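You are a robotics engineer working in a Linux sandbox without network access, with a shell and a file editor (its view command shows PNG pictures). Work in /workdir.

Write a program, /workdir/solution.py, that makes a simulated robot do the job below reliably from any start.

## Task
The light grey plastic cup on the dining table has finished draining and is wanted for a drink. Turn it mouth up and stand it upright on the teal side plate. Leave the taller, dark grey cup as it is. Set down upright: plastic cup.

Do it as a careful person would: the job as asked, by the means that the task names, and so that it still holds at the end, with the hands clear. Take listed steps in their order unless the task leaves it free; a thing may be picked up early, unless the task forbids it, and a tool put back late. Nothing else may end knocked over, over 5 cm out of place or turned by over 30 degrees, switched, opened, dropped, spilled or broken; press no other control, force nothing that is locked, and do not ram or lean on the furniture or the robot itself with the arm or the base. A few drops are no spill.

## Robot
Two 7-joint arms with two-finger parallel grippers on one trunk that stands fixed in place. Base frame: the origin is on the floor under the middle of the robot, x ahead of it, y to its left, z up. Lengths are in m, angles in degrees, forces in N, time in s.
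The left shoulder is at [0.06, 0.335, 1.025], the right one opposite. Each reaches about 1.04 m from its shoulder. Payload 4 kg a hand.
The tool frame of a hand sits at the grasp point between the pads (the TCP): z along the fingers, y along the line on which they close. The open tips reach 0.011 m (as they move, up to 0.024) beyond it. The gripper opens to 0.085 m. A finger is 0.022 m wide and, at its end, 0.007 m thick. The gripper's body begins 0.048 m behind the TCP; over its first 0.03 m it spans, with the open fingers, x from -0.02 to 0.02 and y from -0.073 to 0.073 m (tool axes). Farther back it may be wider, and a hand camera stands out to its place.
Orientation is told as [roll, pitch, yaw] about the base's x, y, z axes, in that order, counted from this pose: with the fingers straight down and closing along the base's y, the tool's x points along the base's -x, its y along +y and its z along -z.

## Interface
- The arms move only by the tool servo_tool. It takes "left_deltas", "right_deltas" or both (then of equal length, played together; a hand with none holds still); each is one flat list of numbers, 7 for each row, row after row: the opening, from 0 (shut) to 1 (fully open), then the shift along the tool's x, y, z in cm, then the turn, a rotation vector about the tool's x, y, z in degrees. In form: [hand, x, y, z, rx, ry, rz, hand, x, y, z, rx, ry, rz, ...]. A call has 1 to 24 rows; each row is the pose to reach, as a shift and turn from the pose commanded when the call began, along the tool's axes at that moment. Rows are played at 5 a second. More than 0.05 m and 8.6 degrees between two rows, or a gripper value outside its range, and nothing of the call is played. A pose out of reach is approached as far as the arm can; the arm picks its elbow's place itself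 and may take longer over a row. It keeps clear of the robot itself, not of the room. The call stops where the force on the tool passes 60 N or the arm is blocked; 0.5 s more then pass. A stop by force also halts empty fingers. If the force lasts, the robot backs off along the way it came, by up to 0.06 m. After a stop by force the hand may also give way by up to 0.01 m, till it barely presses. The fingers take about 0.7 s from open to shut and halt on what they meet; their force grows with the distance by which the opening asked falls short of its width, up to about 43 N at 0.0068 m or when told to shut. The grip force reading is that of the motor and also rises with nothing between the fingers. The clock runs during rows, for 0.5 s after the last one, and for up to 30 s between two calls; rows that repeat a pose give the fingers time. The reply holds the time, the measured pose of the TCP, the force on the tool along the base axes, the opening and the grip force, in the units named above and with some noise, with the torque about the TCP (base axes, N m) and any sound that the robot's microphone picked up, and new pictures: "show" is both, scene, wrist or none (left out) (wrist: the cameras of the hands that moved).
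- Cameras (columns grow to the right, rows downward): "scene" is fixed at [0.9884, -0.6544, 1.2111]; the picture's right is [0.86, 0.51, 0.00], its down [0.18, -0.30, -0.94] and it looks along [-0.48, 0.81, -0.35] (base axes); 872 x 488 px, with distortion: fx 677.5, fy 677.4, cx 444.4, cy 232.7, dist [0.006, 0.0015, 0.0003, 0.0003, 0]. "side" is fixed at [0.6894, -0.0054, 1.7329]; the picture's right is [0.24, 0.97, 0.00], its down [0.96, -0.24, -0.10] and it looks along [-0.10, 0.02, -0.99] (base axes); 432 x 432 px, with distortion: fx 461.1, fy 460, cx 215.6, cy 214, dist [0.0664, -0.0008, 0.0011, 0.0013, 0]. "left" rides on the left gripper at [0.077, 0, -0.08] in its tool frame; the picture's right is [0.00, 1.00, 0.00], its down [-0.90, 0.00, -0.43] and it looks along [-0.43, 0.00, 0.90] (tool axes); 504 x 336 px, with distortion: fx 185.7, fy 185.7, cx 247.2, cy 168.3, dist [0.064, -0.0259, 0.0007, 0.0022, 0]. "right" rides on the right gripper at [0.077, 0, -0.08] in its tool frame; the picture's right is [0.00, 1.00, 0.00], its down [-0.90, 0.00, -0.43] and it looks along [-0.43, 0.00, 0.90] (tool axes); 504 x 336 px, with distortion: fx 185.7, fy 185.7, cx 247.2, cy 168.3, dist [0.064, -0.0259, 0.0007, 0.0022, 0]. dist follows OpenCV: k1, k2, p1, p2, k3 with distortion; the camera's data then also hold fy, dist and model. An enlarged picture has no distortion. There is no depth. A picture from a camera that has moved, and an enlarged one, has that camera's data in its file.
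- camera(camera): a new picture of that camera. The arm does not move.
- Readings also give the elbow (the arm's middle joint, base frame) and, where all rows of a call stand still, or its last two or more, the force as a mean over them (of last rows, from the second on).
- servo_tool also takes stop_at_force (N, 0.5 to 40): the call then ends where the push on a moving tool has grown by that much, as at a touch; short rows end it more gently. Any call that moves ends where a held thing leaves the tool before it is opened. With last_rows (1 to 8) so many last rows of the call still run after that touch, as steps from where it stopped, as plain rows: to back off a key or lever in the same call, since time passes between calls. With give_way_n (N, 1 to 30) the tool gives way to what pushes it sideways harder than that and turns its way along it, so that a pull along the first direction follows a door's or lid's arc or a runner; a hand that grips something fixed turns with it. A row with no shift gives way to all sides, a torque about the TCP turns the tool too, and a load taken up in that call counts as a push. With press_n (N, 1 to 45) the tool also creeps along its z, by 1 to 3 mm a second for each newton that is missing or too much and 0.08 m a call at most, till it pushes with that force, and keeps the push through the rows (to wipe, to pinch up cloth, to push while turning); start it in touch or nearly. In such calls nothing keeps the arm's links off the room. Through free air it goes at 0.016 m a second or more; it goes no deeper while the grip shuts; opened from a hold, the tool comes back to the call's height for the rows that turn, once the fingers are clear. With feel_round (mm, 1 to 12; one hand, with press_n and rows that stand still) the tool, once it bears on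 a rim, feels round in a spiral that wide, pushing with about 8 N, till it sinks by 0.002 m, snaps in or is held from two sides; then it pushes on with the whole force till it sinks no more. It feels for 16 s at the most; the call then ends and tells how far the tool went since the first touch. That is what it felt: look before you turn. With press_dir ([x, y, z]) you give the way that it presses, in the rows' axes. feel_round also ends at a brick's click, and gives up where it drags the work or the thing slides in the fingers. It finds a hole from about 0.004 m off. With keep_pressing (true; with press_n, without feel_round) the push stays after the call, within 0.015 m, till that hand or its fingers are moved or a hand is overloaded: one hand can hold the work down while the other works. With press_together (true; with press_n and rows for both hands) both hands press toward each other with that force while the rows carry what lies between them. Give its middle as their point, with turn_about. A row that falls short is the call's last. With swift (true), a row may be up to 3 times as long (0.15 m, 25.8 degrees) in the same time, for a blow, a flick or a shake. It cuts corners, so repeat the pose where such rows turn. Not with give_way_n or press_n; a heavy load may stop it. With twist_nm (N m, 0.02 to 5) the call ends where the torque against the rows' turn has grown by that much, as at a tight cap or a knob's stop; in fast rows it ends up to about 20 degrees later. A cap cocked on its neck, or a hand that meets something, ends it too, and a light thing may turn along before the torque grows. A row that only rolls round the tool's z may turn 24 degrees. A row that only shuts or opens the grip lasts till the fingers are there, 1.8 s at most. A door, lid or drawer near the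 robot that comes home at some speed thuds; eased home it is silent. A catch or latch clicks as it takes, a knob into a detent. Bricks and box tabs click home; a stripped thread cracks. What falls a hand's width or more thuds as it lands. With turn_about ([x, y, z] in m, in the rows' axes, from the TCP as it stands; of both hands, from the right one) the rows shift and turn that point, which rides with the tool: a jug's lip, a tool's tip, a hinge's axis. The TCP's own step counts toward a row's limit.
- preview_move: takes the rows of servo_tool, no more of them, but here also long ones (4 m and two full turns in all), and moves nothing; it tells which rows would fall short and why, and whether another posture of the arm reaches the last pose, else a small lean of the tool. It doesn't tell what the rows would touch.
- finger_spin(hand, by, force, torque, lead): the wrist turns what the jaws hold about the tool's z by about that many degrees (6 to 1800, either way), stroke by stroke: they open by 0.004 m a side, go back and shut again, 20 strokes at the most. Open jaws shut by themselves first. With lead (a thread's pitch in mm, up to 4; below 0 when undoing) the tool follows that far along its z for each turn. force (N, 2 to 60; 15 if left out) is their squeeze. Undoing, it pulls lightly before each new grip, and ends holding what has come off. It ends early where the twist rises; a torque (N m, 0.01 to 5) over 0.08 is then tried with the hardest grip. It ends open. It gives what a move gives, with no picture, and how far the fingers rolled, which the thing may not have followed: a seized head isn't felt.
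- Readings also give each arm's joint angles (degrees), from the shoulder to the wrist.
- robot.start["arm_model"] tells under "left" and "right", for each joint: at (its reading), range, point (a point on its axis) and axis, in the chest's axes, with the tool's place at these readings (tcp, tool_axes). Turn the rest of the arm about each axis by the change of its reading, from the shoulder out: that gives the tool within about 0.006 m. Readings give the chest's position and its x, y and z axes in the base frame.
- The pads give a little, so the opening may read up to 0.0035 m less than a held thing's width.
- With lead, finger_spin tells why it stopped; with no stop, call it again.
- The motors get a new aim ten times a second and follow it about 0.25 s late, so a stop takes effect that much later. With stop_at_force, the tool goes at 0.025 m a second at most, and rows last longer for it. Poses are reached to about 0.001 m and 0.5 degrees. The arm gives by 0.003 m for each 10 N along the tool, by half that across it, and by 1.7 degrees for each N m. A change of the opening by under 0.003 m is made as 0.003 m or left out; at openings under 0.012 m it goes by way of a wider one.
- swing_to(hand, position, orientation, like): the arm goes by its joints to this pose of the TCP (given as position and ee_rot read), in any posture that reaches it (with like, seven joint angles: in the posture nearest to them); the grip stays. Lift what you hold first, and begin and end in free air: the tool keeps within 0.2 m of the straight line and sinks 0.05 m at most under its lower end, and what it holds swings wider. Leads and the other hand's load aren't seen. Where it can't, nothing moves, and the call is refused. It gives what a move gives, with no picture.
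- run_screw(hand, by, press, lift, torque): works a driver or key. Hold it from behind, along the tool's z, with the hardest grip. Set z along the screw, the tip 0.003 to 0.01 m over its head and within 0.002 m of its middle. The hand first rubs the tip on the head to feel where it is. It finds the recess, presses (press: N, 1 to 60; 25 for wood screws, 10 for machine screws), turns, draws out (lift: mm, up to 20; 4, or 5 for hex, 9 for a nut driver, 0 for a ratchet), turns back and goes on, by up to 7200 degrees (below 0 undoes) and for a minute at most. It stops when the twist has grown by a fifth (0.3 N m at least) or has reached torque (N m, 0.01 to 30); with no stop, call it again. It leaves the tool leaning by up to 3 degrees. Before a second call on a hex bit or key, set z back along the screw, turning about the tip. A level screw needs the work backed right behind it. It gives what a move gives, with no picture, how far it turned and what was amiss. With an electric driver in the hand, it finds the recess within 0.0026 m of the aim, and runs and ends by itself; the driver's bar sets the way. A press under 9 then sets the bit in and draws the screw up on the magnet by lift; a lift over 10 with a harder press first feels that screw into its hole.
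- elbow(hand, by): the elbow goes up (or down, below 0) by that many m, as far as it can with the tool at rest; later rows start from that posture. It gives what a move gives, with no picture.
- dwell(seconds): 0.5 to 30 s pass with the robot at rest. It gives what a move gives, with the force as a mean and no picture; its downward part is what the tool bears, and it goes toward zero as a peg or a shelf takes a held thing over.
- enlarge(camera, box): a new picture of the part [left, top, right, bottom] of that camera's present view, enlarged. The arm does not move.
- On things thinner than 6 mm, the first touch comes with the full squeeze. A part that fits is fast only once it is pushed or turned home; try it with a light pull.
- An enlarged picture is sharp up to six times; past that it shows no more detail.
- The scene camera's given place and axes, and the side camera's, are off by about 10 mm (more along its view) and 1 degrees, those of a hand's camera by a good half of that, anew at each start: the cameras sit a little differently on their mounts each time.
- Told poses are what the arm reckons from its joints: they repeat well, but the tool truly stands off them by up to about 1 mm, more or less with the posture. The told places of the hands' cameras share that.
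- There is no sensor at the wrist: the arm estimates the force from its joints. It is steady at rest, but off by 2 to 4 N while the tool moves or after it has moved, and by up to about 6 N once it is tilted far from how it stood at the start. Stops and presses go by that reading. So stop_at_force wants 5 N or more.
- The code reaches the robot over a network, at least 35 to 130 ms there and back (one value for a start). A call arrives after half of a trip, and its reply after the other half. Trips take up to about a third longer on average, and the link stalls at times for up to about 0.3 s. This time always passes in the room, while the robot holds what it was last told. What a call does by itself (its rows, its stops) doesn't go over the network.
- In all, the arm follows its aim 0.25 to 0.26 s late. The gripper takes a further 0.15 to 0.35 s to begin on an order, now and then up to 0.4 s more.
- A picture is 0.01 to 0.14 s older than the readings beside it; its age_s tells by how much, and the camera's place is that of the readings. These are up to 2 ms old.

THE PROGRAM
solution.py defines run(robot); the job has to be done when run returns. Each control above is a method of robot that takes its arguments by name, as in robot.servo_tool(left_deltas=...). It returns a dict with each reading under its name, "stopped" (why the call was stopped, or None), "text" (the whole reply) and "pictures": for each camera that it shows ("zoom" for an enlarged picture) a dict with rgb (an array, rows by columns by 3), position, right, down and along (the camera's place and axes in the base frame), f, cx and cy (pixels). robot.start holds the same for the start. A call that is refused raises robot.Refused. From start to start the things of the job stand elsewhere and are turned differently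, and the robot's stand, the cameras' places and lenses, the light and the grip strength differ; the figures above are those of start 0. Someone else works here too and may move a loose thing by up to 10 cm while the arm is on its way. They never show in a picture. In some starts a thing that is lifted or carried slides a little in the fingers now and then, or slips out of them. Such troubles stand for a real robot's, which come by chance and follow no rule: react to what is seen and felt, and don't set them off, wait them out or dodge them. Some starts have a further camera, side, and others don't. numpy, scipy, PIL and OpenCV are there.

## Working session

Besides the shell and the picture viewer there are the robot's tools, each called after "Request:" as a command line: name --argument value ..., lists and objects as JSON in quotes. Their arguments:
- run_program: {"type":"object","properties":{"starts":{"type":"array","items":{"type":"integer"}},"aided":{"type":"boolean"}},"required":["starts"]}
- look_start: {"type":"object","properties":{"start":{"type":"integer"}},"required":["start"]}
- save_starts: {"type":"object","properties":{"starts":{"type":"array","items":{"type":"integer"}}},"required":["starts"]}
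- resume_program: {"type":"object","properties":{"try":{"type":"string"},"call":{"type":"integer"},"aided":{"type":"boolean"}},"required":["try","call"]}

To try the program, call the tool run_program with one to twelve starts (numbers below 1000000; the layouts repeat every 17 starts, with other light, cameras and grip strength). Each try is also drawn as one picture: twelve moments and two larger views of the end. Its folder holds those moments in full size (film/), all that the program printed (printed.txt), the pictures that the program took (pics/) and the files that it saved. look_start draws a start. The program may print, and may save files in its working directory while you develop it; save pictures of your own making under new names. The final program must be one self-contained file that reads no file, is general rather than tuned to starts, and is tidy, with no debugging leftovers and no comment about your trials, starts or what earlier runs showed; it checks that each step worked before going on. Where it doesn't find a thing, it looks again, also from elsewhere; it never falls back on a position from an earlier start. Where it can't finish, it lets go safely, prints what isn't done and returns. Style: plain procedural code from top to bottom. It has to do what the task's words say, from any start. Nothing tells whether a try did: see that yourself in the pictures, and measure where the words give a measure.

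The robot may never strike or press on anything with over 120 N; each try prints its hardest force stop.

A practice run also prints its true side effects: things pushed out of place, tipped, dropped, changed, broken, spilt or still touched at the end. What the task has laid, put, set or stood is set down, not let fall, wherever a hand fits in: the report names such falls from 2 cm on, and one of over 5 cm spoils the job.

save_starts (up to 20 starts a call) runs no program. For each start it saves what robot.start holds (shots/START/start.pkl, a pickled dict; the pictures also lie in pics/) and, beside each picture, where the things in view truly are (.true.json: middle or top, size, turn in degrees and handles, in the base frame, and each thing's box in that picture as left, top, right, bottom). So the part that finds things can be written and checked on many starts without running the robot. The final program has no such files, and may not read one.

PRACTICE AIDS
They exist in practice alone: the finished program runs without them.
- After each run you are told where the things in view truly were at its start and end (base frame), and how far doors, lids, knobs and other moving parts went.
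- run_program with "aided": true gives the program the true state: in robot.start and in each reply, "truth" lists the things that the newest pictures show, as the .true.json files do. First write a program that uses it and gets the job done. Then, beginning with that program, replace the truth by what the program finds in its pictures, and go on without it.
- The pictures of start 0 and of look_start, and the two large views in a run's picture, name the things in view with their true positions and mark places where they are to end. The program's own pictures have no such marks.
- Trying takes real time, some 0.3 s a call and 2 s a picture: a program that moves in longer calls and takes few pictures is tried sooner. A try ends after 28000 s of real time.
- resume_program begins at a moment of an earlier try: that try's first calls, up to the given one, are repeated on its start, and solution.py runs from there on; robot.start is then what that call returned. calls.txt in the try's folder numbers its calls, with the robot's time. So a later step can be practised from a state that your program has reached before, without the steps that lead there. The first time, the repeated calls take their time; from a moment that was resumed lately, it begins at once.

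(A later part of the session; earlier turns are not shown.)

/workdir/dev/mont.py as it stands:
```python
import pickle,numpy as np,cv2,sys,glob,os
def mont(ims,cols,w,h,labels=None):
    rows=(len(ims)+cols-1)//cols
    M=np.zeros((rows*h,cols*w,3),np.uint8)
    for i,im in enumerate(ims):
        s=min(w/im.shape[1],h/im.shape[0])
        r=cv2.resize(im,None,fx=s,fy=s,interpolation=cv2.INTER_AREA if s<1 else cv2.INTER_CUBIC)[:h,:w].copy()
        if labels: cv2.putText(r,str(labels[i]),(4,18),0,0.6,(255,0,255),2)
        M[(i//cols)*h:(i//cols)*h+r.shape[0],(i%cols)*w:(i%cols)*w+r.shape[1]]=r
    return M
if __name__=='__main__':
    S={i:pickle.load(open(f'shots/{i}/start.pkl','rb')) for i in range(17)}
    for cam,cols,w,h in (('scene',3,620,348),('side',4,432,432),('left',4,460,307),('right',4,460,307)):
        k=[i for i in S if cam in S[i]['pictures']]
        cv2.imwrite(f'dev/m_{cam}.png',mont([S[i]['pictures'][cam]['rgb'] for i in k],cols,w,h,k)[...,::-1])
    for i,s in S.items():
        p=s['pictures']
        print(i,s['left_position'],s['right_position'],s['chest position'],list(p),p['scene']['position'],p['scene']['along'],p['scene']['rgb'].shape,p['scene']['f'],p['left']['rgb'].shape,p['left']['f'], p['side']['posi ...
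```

Request:
run_program --starts '[46,47,48,49,50,51,52,53,54,55,56,57]'

```text
start 46: the program ran to its end; ended at 109 s after 103 calls; force stops 0; side effects: none; picture: runs/018_start46/film.png
truly, at the start (base frame, m): 
truly, at the end (base frame, m): plastic cup middle [0.782, 0.12, 0.819], turned 168.0 degrees; side plate middle [0.785, 0.12, 0.771], turned 135.0 degrees; lid middle [0.805, 0.299, 0.816], turned 135.0 degrees; tall plastic cup middle [0.628, 0.02, 0.824], turned 135.0 degrees; modelling clay tub middle [0.805, 0.299, 0.789], turned 135.0 degrees; charging cable middle [0.72, 0.328, 0.74]; bottle cap middle [0.521, 0.077, 0.767], turned 135.0 degrees; door key middle [0.922, -0.015, 0.762], turned 145.0 degrees; screwdriver middle [0.954, 0.016, 0.771], turned -97.0 degrees
truly, parts that move: keyboard delete key slides from 0 (shut) to 2 (open) mm: -0 at the start, -0 to -0 on the way, -0 at the end; keyboard zero key slides from 0 (shut) to 2 (open) mm: -0 at the start, -0 to -0 on the way, -0 at the end; keyboard p key slides from 0 (shut) to 2 (open) mm: -0 at the start, -0 to -0 on the way, -0 at the end; keyboard enter key slides from 0 (shut) to 2 (open) mm: -0 at the start, -0 to -0 on the way, -0 at the end; keyboard shift key slides from 0 (shut) to 2 (open) mm: -0 at the start, -0 to -0 on the way, -0 at the end
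Done: the cup stands mouth up on the plate.

start 47: the program ran to its end; ended at 110 s after 104 calls; force stops 0; side effects: none; picture: runs/018_start47/film.png
truly, at the start (base frame, m): 
truly, at the end (base frame, m): plastic cup middle [0.75, 0.084, 0.819], turned 180.0 degrees; side plate middle [0.75, 0.085, 0.771], turned 135.0 degrees; lid middle [0.77, 0.264, 0.816], turned 135.0 degrees; tall plastic cup middle [0.592, -0.015, 0.824], turned 135.0 degrees; modelling clay tub middle [0.77, 0.264, 0.789], turned 135.0 degrees; charging cable middle [0.685, 0.293, 0.74]; bottle cap middle [0.485, 0.042, 0.767], turned 135.0 degrees; door key middle [0.887, -0.05, 0.762], turned 145.0 degrees; screwdriver middle [0.919, -0.019, 0.771], turned -97.0 degrees
truly, parts that move: keyboard delete key slides from 0 (shut) to 2 (open) mm: -0 at the start, -0 to -0 on the way, -0 at the end; keyboard zero key slides from 0 (shut) to 2 (open) mm: -0 at the start, -0 to -0 on the way, -0 at the end; keyboard p key slides from 0 (shut) to 2 (open) mm: -0 at the start, -0 to -0 on the way, -0 at the end; keyboard enter key slides from 0 (shut) to 2 (open) mm: -0 at the start, -0 to -0 on the way, -0 at the end; keyboard shift key slides from 0 (shut) to 2 (open) mm: -0 at the start, -0 to -0 on the way, -0 at the end
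Done: the cup stands mouth up on the plate.

start 48: the program ran to its end; ended at 140 s after 134 calls; force stops 0; side effects: none; picture: runs/018_start48/film.png
truly, at the start (base frame, m): 
truly, at the end (base frame, m): plastic cup middle [0.75, 0.086, 0.819], turned -161.0 degrees; side plate middle [0.75, 0.085, 0.771], turned 135.0 degrees; lid middle [0.77, 0.264, 0.816], turned 135.0 degrees; tall plastic cup middle [0.592, -0.015, 0.824], turned 135.0 degrees; modelling clay tub middle [0.77, 0.264, 0.789], turned 135.0 degrees; charging cable middle [0.685, 0.293, 0.74]; bottle cap middle [0.485, 0.042, 0.767], turned 135.0 degrees; door key middle [0.887, -0.05, 0.762], turned 145.0 degrees; screwdriver middle [0.919, -0.019, 0.771], turned -97.0 degrees
truly, parts that move: keyboard delete key slides from 0 (shut) to 2 (open) mm: -0 at the start, -0 to -0 on the way, -0 at the end; keyboard zero key slides from 0 (shut) to 2 (open) mm: -0 at the start, -0 to -0 on the way, -0 at the end; keyboard nine key slides from 0 (shut) to 2 (open) mm: -0 at the start, -0 to -0 on the way, -0 at the end; keyboard eight key slides from 0 (shut) to 2 (open) mm: -0 at the start, -0 to -0 on the way, -0 at the end; keyboard p key slides from 0 (shut) to 2 (open) mm: -0 at the start, -0 to -0 on the way, -0 at the end; keyboard seven key slides from 0 (shut) to 2 (open) mm: -0 at the start, -0 to -0 on the way, -0 at the end; keyboard enter key slides from 0 (shut) to 2 (open) mm: -0 at the start, -0 to -0 on the way, -0 at the end
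Setback: the right hand did not arrive (stopped in row 9 (right hand): the held thing left the tool; the commanded pose is now the measured one).
Done: the cup stands mouth up on the plate.

start 49: the program ran to its end; ended at 122 s after 113 calls; force stops 0; side effects: none; picture: runs/018_start49/film.png
truly, at the start (base frame, m): 
truly, at the end (base frame, m): plastic cup middle [0.75, 0.084, 0.819], turned 174.0 degrees; side plate middle [0.75, 0.085, 0.771], turned 135.0 degrees; lid middle [0.77, 0.264, 0.816], turned 135.0 degrees; tall plastic cup middle [0.592, -0.015, 0.824], turned 135.0 degrees; modelling clay tub middle [0.77, 0.264, 0.789], turned 135.0 degrees; charging cable middle [0.685, 0.293, 0.74]; bottle cap middle [0.485, 0.042, 0.767], turned 135.0 degrees; door key middle [0.887, -0.05, 0.762], turned 145.0 degrees; screwdriver middle [0.919, -0.019, 0.771], turned -97.0 degrees
truly, parts that move: keyboard zero key slides from 0 (shut) to 2 (open) mm: -0 at the start, -0 to -0 on the way, -0 at the end; keyboard nine key slides from 0 (shut) to 2 (open) mm: -0 at the start, -0 to -0 on the way, -0 at the end; keyboard delete key slides from 0 (shut) to 2 (open) mm: -0 at the start, -0 to -0 on the way, -0 at the end; keyboard eight key slides from 0 (shut) to 2 (open) mm: -0 at the start, -0 to -0 on the way, -0 at the end; keyboard p key slides from 0 (shut) to 2 (open) mm: -0 at the start, -0 to -0 on the way, -0 at the end; keyboard o key slides from 0 (shut) to 2 (open) mm: -0 at the start, -0 to -0 on the way, -0 at the end; keyboard i key slides from 0 (shut) to 2 (open) mm: -0 at the start, -0 to -0 on the way, -0 at the end; keyboard enter key slides from 0 (shut) to 2 (open) mm: -0 at the start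, -0 to -0 on the way, -0 at the end
Setback: the cup has moved.
Done: the cup stands mouth up on the plate.

start 50: the program ran to its end; ended at 109 s after 103 calls; force stops 0; side effects: none; picture: runs/018_start50/film.png
truly, at the start (base frame, m): 
truly, at the end (base frame, m): plastic cup middle [0.748, 0.085, 0.819], turned 172.0 degrees; side plate middle [0.75, 0.085, 0.771], turned 135.0 degrees; lid middle [0.77, 0.264, 0.816], turned 135.0 degrees; tall plastic cup middle [0.592, -0.015, 0.824], turned 135.0 degrees; modelling clay tub middle [0.77, 0.264, 0.789], turned 135.0 degrees; charging cable middle [0.685, 0.293, 0.74]; bottle cap middle [0.485, 0.042, 0.767], turned 135.0 degrees; door key middle [0.887, -0.05, 0.762], turned 145.0 degrees; screwdriver middle [0.919, -0.019, 0.771], turned -97.0 degrees
truly, parts that move: keyboard delete key slides from 0 (shut) to 2 (open) mm: -0 at the start, -0 to -0 on the way, -0 at the end; keyboard zero key slides from 0 (shut) to 2 (open) mm: -0 at the start, -0 to -0 on the way, -0 at the end; keyboard p key slides from 0 (shut) to 2 (open) mm: -0 at the start, -0 to -0 on the way, -0 at the end; keyboard enter key slides from 0 (shut) to 2 (open) mm: -0 at the start, -0 to -0 on the way, -0 at the end; keyboard shift key slides from 0 (shut) to 2 (open) mm: -0 at the start, -0 to -0 on the way, -0 at the end
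Done: the cup stands mouth up on the plate.

start 51: the program ran to its end; ended at 116 s after 110 calls; force stops 0; side effects: none; picture: runs/018_start51/film.png
truly, at the start (base frame, m): 
truly, at the end (base frame, m): plastic cup middle [0.786, 0.049, 0.819], turned 159.0 degrees; side plate middle [0.785, 0.049, 0.771], turned 135.0 degrees; lid middle [0.805, 0.228, 0.816], turned 135.0 degrees; tall plastic cup middle [0.628, -0.051, 0.824], turned 135.0 degrees; modelling clay tub middle [0.805, 0.228, 0.789], turned 135.0 degrees; charging cable middle [0.72, 0.258, 0.74]; bottle cap middle [0.521, 0.006, 0.767], turned 135.0 degrees; door key middle [0.922, -0.085, 0.762], turned 145.0 degrees; screwdriver middle [0.954, -0.054, 0.771], turned -97.0 degrees
truly, parts that move: keyboard delete key slides from 0 (shut) to 2 (open) mm: -0 at the start, -0 to -0 on the way, -0 at the end; keyboard zero key slides from 0 (shut) to 2 (open) mm: -0 at the start, -0 to -0 on the way, -0 at the end; keyboard nine key slides from 0 (shut) to 2 (open) mm: -0 at the start, -0 to -0 on the way, -0 at the end; keyboard eight key slides from 0 (shut) to 2 (open) mm: -0 at the start, -0 to -0 on the way, -0 at the end; keyboard p key slides from 0 (shut) to 2 (open) mm: -0 at the start, -0 to -0 on the way, -0 at the end; keyboard o key slides from 0 (shut) to 2 (open) mm: -0 at the start, -0 to -0 on the way, -0 at the end; keyboard seven key slides from 0 (shut) to 2 (open) mm: -0 at the start, -0 to -0 on the way, -0 at the end; keyboard enter key slides from 0 (shut) to 2 (open) mm: -0 at the start, -0 to -0 on the way, -0 at the end
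Setback: the right hand did not arrive (stopped in row 17 (right hand): the held thing left the tool; the commanded pose is now the measured one).
Done: the cup stands mouth up on the plate.

start 52: the program ran to its end; ended at 109 s after 103 calls; force stops 0; side effects: none; picture: runs/018_start52/film.png
truly, at the start (base frame, m): 
truly, at the end (base frame, m): plastic cup middle [0.714, 0.118, 0.819], turned -164.0 degrees; side plate middle [0.714, 0.12, 0.771], turned 135.0 degrees; tall plastic cup middle [0.557, 0.02, 0.824], turned 135.0 degrees; lid middle [0.735, 0.299, 0.816], turned 135.0 degrees; modelling clay tub middle [0.735, 0.299, 0.789], turned 135.0 degrees; charging cable middle [0.65, 0.328, 0.74]; bottle cap middle [0.45, 0.077, 0.767], turned 135.0 degrees; door key middle [0.852, -0.015, 0.762], turned 145.0 degrees; screwdriver middle [0.883, 0.016, 0.771], turned -97.0 degrees
truly, parts that move: keyboard delete key slides from 0 (shut) to 2 (open) mm: -0 at the start, -0 to -0 on the way, -0 at the end; keyboard zero key slides from 0 (shut) to 2 (open) mm: -0 at the start, -0 to -0 on the way, -0 at the end; keyboard p key slides from 0 (shut) to 2 (open) mm: -0 at the start, -0 to -0 on the way, -0 at the end; keyboard enter key slides from 0 (shut) to 2 (open) mm: -0 at the start, -0 to -0 on the way, -0 at the end; keyboard shift key slides from 0 (shut) to 2 (open) mm: -0 at the start, -0 to -0 on the way, -0 at the end
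Done: the cup stands mouth up on the plate.

start 53: the program ran to its end; ended at 118 s after 113 calls; force stops 0; side effects: none; picture: runs/018_start53/film.png
truly, at the start (base frame, m): 
truly, at the end (base frame, m): plastic cup middle [0.75, 0.014, 0.819], turned 157.0 degrees; side plate middle [0.75, 0.014, 0.771], turned 135.0 degrees; lid middle [0.77, 0.193, 0.816], turned 135.0 degrees; tall plastic cup middle [0.592, -0.086, 0.824], turned 135.0 degrees; modelling clay tub middle [0.77, 0.193, 0.789], turned 135.0 degrees; charging cable middle [0.685, 0.222, 0.74]; bottle cap middle [0.485, -0.029, 0.767], turned 135.0 degrees; door key middle [0.887, -0.121, 0.762], turned 145.0 degrees; screwdriver middle [0.919, -0.09, 0.771], turned -97.0 degrees
truly, parts that move: keyboard zero key slides from 0 (shut) to 2 (open) mm: -0 at the start, -0 to -0 on the way, -0 at the end; keyboard delete key slides from 0 (shut) to 2 (open) mm: -0 at the start, -0 to -0 on the way, -0 at the end; keyboard nine key slides from 0 (shut) to 2 (open) mm: -0 at the start, -0 to -0 on the way, -0 at the end; keyboard eight key slides from 0 (shut) to 2 (open) mm: -0 at the start, -0 to -0 on the way, -0 at the end; keyboard seven key slides from 0 (shut) to 2 (open) mm: -0 at the start, -0 to -0 on the way, -0 at the end; keyboard p key slides from 0 (shut) to 2 (open) mm: -0 at the start, -0 to -0 on the way, -0 at the end; keyboard o key slides from 0 (shut) to 2 (open) mm: -0 at the start, -0 to -0 on the way, -0 at the end; keyboard colon key slides from 0 (shut) to 2 (open) mm: -0 at the start, -0 to -0 on the way, -0 at the end
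Setback: the cup has moved.
Done: the cup stands mouth up on the plate.

start 54: the program ran to its end; ended at 177 s after 171 calls; force stops 0; side effects: none; picture: runs/018_start54/film.png
truly, at the start (base frame, m): 
truly, at the end (base frame, m): plastic cup middle [0.784, 0.121, 0.819], turned -128.0 degrees; side plate middle [0.785, 0.12, 0.771], turned 135.0 degrees; tall plastic cup middle [0.628, 0.02, 0.824], turned 135.0 degrees; lid middle [0.805, 0.299, 0.816], turned 135.0 degrees; modelling clay tub middle [0.805, 0.299, 0.789], turned 135.0 degrees; charging cable middle [0.72, 0.328, 0.74]; bottle cap middle [0.521, 0.077, 0.767], turned 135.0 degrees; screwdriver middle [0.954, 0.016, 0.771], turned -97.0 degrees; door key middle [0.922, -0.015, 0.762], turned 145.0 degrees
truly, parts that move: keyboard zero key slides from 0 (shut) to 2 (open) mm: -0 at the start, -0 to -0 on the way, -0 at the end; keyboard delete key slides from 0 (shut) to 2 (open) mm: -0 at the start, -0 to -0 on the way, -0 at the end; keyboard nine key slides from 0 (shut) to 2 (open) mm: -0 at the start, -0 to -0 on the way, -0 at the end; keyboard eight key slides from 0 (shut) to 2 (open) mm: -0 at the start, -0 to -0 on the way, -0 at the end; keyboard p key slides from 0 (shut) to 2 (open) mm: -0 at the start, -0 to -0 on the way, -0 at the end; keyboard seven key slides from 0 (shut) to 2 (open) mm: -0 at the start, -0 to -0 on the way, -0 at the end; keyboard o key slides from 0 (shut) to 2 (open) mm: -0 at the start, -0 to -0 on the way, -0 at the end; keyboard enter key slides from 0 (shut) to 2 (open) mm: -0 at the start, -0 to -0 on the way, -0 at the end
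Setback: the cup has moved.
Setback: the left hand did not arrive (stopped in row 13 (left hand): the held thing left the tool; the commanded pose is now the measured one).
Done: the cup stands mouth up on the plate.

start 55: the program ran to its end; ended at 111 s after 103 calls; force stops 0; side effects: none; picture: runs/018_start55/film.png
truly, at the start (base frame, m): 
truly, at the end (base frame, m): plastic cup middle [0.749, 0.084, 0.819], turned 180.0 degrees; side plate middle [0.75, 0.085, 0.771], turned 135.0 degrees; lid middle [0.77, 0.264, 0.816], turned 135.0 degrees; tall plastic cup middle [0.592, -0.015, 0.824], turned 135.0 degrees; modelling clay tub middle [0.77, 0.264, 0.789], turned 135.0 degrees; charging cable middle [0.685, 0.293, 0.74]; bottle cap middle [0.485, 0.042, 0.767], turned 135.0 degrees; door key middle [0.887, -0.05, 0.762], turned 145.0 degrees; screwdriver middle [0.919, -0.019, 0.771], turned -97.0 degrees
truly, parts that move: keyboard delete key slides from 0 (shut) to 2 (open) mm: -0 at the start, -0 to -0 on the way, -0 at the end; keyboard zero key slides from 0 (shut) to 2 (open) mm: -0 at the start, -0 to -0 on the way, -0 at the end; keyboard nine key slides from 0 (shut) to 2 (open) mm: -0 at the start, -0 to -0 on the way, -0 at the end; keyboard eight key slides from 0 (shut) to 2 (open) mm: -0 at the start, -0 to -0 on the way, -0 at the end; keyboard p key slides from 0 (shut) to 2 (open) mm: -0 at the start, -0 to -0 on the way, -0 at the end; keyboard o key slides from 0 (shut) to 2 (open) mm: -0 at the start, -0 to -0 on the way, -0 at the end; keyboard enter key slides from 0 (shut) to 2 (open) mm: -0 at the start, -0 to -0 on the way, -0 at the end
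Done: the cup stands mouth up on the plate.

start 56: the program ran to its end; ended at 115 s after 104 calls; force stops 0; side effects: none; picture: runs/018_start56/film.png
truly, at the start (base frame, m): 
truly, at the end (base frame, m): plastic cup middle [0.783, 0.047, 0.819], turned 167.0 degrees; side plate middle [0.785, 0.049, 0.771], turned 135.0 degrees; lid middle [0.805, 0.228, 0.816], turned 135.0 degrees; tall plastic cup middle [0.628, -0.051, 0.824], turned 135.0 degrees; modelling clay tub middle [0.805, 0.228, 0.789], turned 135.0 degrees; charging cable middle [0.72, 0.258, 0.74]; bottle cap middle [0.521, 0.006, 0.767], turned 135.0 degrees; door key middle [0.922, -0.085, 0.762], turned 145.0 degrees; screwdriver middle [0.954, -0.054, 0.771], turned -97.0 degrees
truly, parts that move: keyboard delete key slides from 0 (shut) to 2 (open) mm: -0 at the start, -0 to -0 on the way, -0 at the end; keyboard enter key slides from 0 (shut) to 2 (open) mm: -0 at the start, -0 to -0 on the way, -0 at the end; keyboard shift key slides from 0 (shut) to 2 (open) mm: -0 at the start, -0 to -0 on the way, -0 at the end
Done: the cup stands mouth up on the plate.

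start 57: the program ran to its end; ended at 107 s after 103 calls; force stops 0; side effects: none; picture: runs/018_start57/film.png
truly, at the start (base frame, m): 
truly, at the end (base frame, m): plastic cup middle [0.714, 0.12, 0.819], turned -168.0 degrees; side plate middle [0.714, 0.12, 0.771], turned 135.0 degrees; lid middle [0.735, 0.299, 0.816], turned 135.0 degrees; tall plastic cup middle [0.557, 0.02, 0.824], turned 135.0 degrees; modelling clay tub middle [0.735, 0.299, 0.789], turned 135.0 degrees; charging cable middle [0.65, 0.328, 0.74]; bottle cap middle [0.45, 0.077, 0.767], turned 135.0 degrees; door key middle [0.852, -0.015, 0.762], turned 145.0 degrees; screwdriver middle [0.883, 0.016, 0.771], turned -97.0 degrees
truly, parts that move: keyboard delete key slides from 0 (shut) to 2 (open) mm: -0 at the start, -0 to -0 on the way, -0 at the end; keyboard zero key slides from 0 (shut) to 2 (open) mm: -0 at the start, -0 to -0 on the way, -0 at the end; keyboard nine key slides from 0 (shut) to 2 (open) mm: -0 at the start, -0 to -0 on the way, -0 at the end; keyboard eight key slides from 0 (shut) to 2 (open) mm: -0 at the start, -0 to -0 on the way, -0 at the end; keyboard p key slides from 0 (shut) to 2 (open) mm: -0 at the start, -0 to -0 on the way, -0 at the end; keyboard o key slides from 0 (shut) to 2 (open) mm: -0 at the start, -0 to -0 on the way, -0 at the end; keyboard enter key slides from 0 (shut) to 2 (open) mm: -0 at the start, -0 to -0 on the way, -0 at the end
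Done: the cup stands mouth up on the plate.
```

```bash
cd /workdir/dev; md5sum ../solution.py; ls ../runs/018_start46 ../runs/018_start46/film | head -30; cat > t19.py <<'EOF'
import cv2,numpy as np
from mont import mont
ims=[];lab=[]
for s in range(46,58):
    f=cv2.imread(f'/workdir/runs/018_start{s}/film.png')
    import glob
    fs=sorted(glob.glob(f'/workdir/runs/018_start{s}/film/*'))
    ims.append(cv2.imread(fs[11]) if len(fs)>=12 else f); lab.append(f'{s} {fs[11].split("/")[-1]}')
cv2.imwrite('ends.png',mont(ims,3,600,338,lab))
EOF
python3 t19.py
```

```text
5e12d2b32fa2fe09cb1336a79c0ce8e4  ../solution.py
../runs/018_start46:
calls.txt
film
film.png
pics
printed.txt
solution.py

../runs/018_start46/film:
00_0s.png
01_7s.png
02_28s.png
03_30s.png
04_40s.png
05_47s.png
06_66s.png
07_69s.png
08_79s.png
09_92s.png
10_109s.png
11_109s.png
```

View /workdir/dev/ends.png

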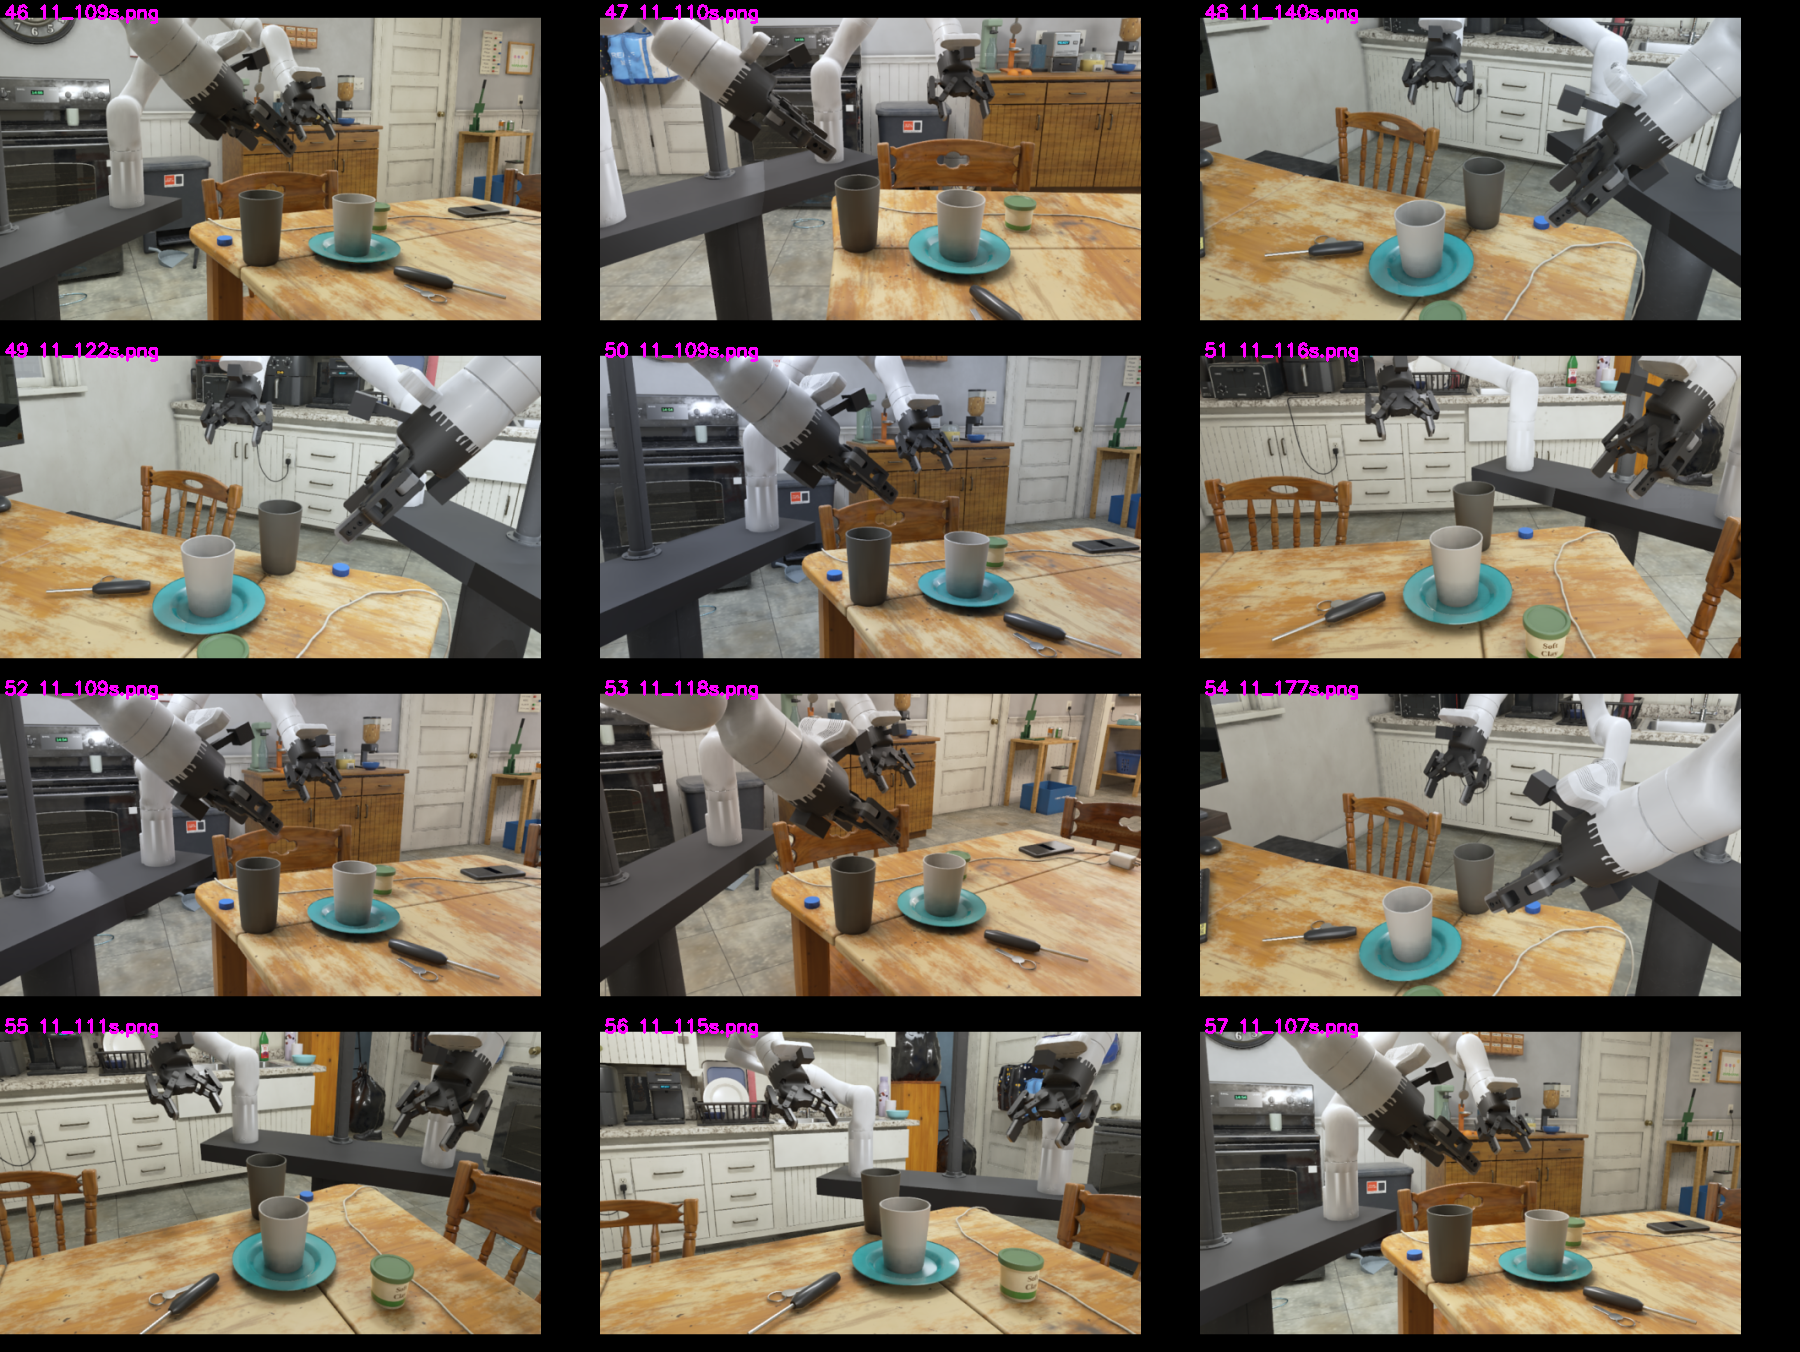

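View /workdir/runs/018_start54/film.png

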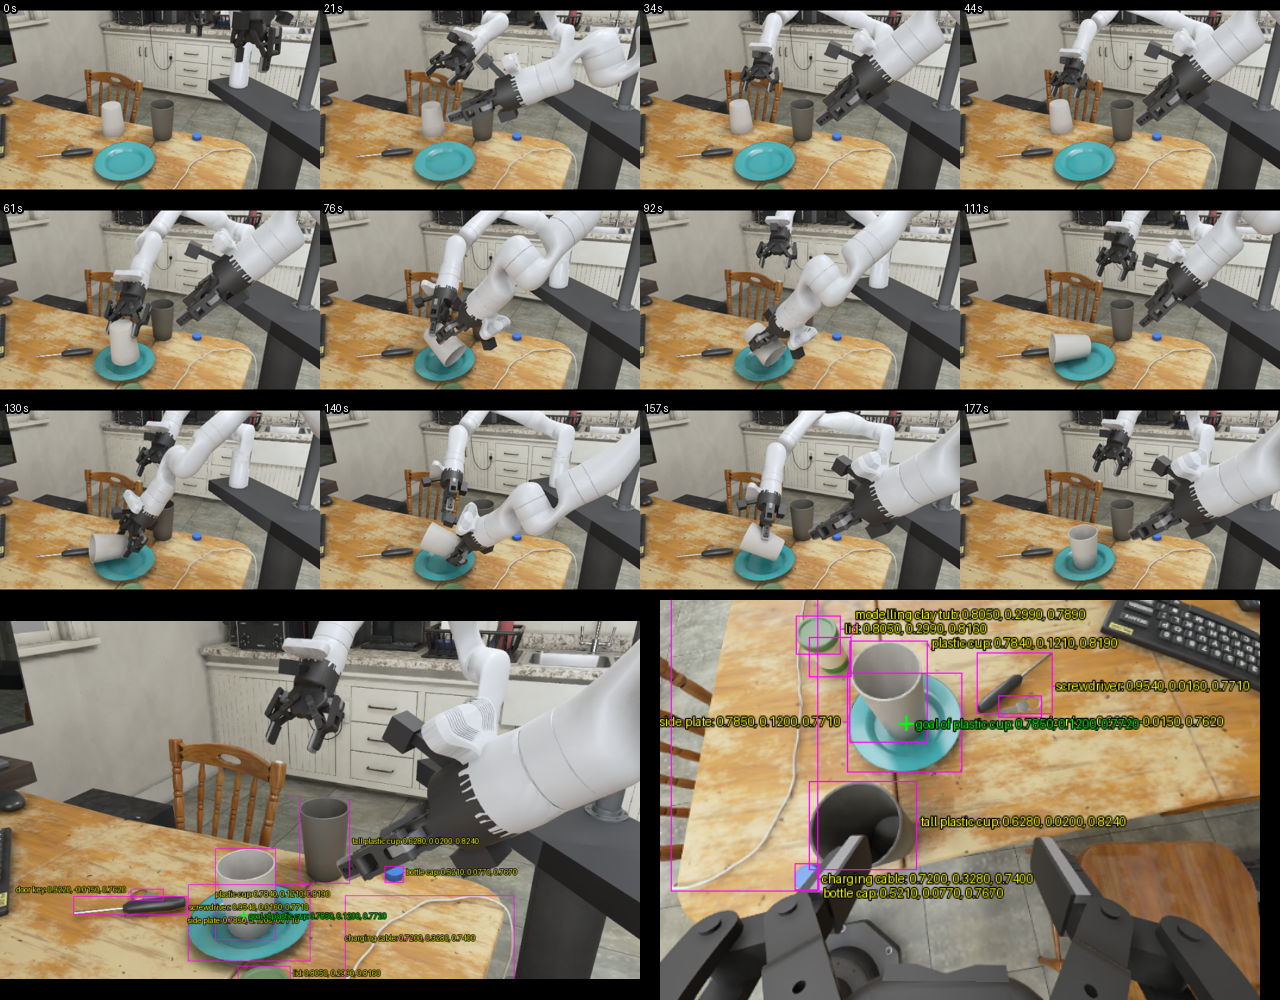

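View /workdir/runs/018_start48/film.png

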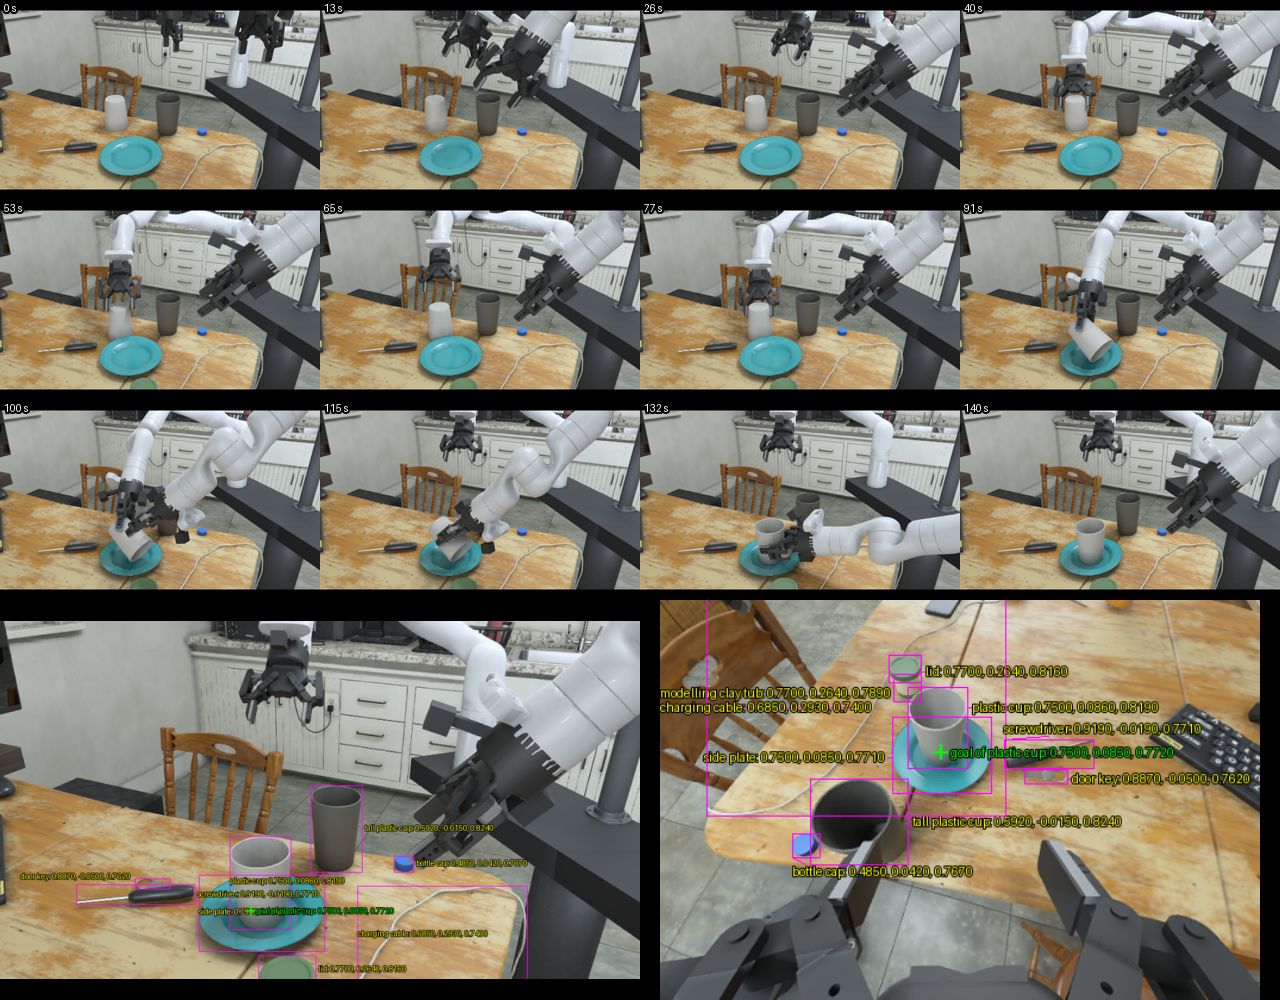

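View /workdir/runs/018_start51/film.png

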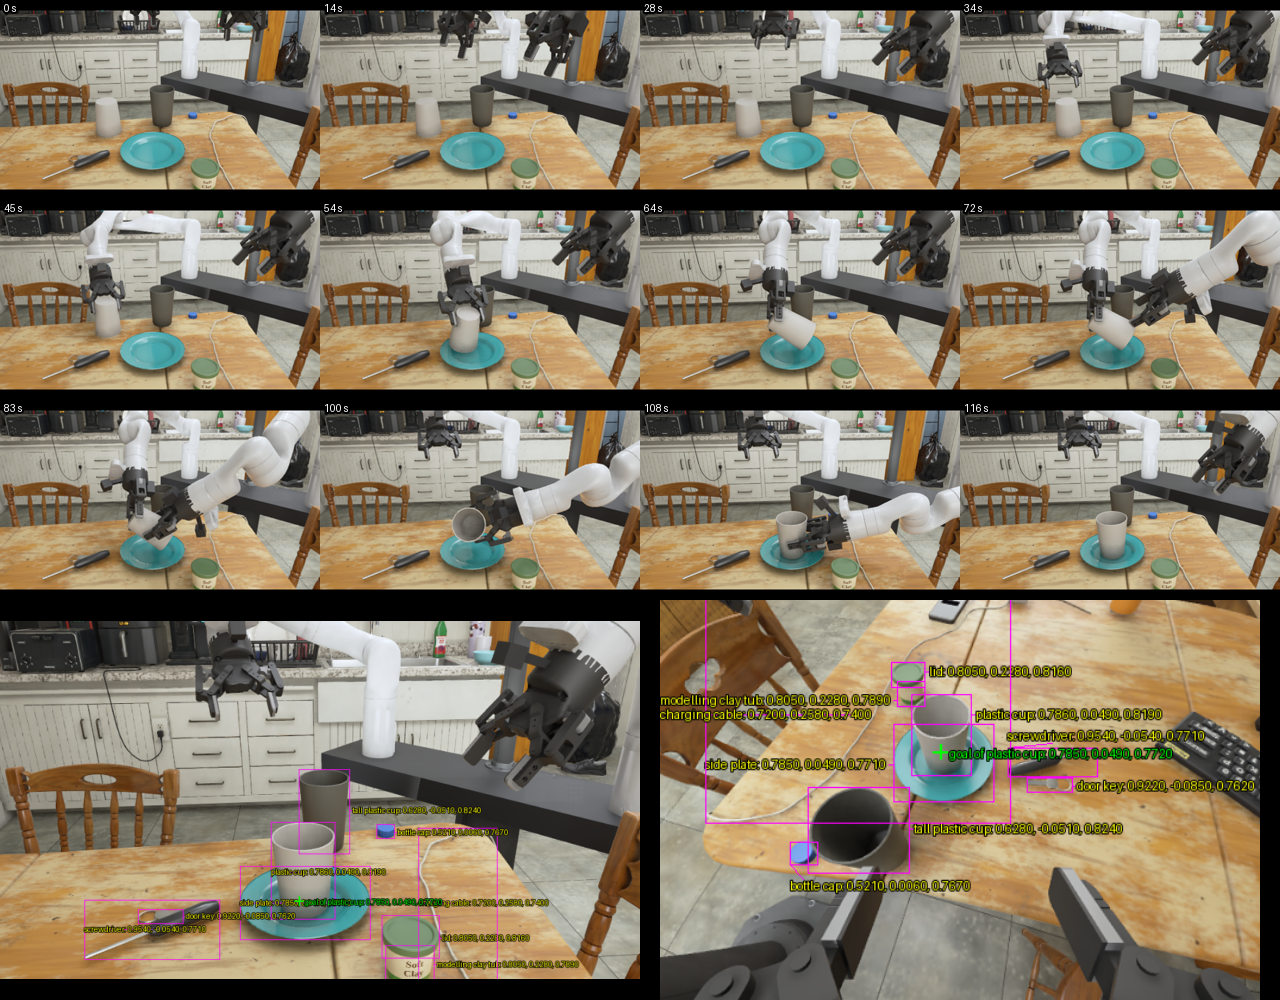

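```bash
cd /workdir; cmp solution.py runs/018_start57/solution.py && echo "solution.py is the file that was tried"; grep -n -i -E "note\(|pickle|open\(|truth|debug" solution.py || echo "no leftovers"
```

```text
solution.py is the file that was tried
no leftovers
```

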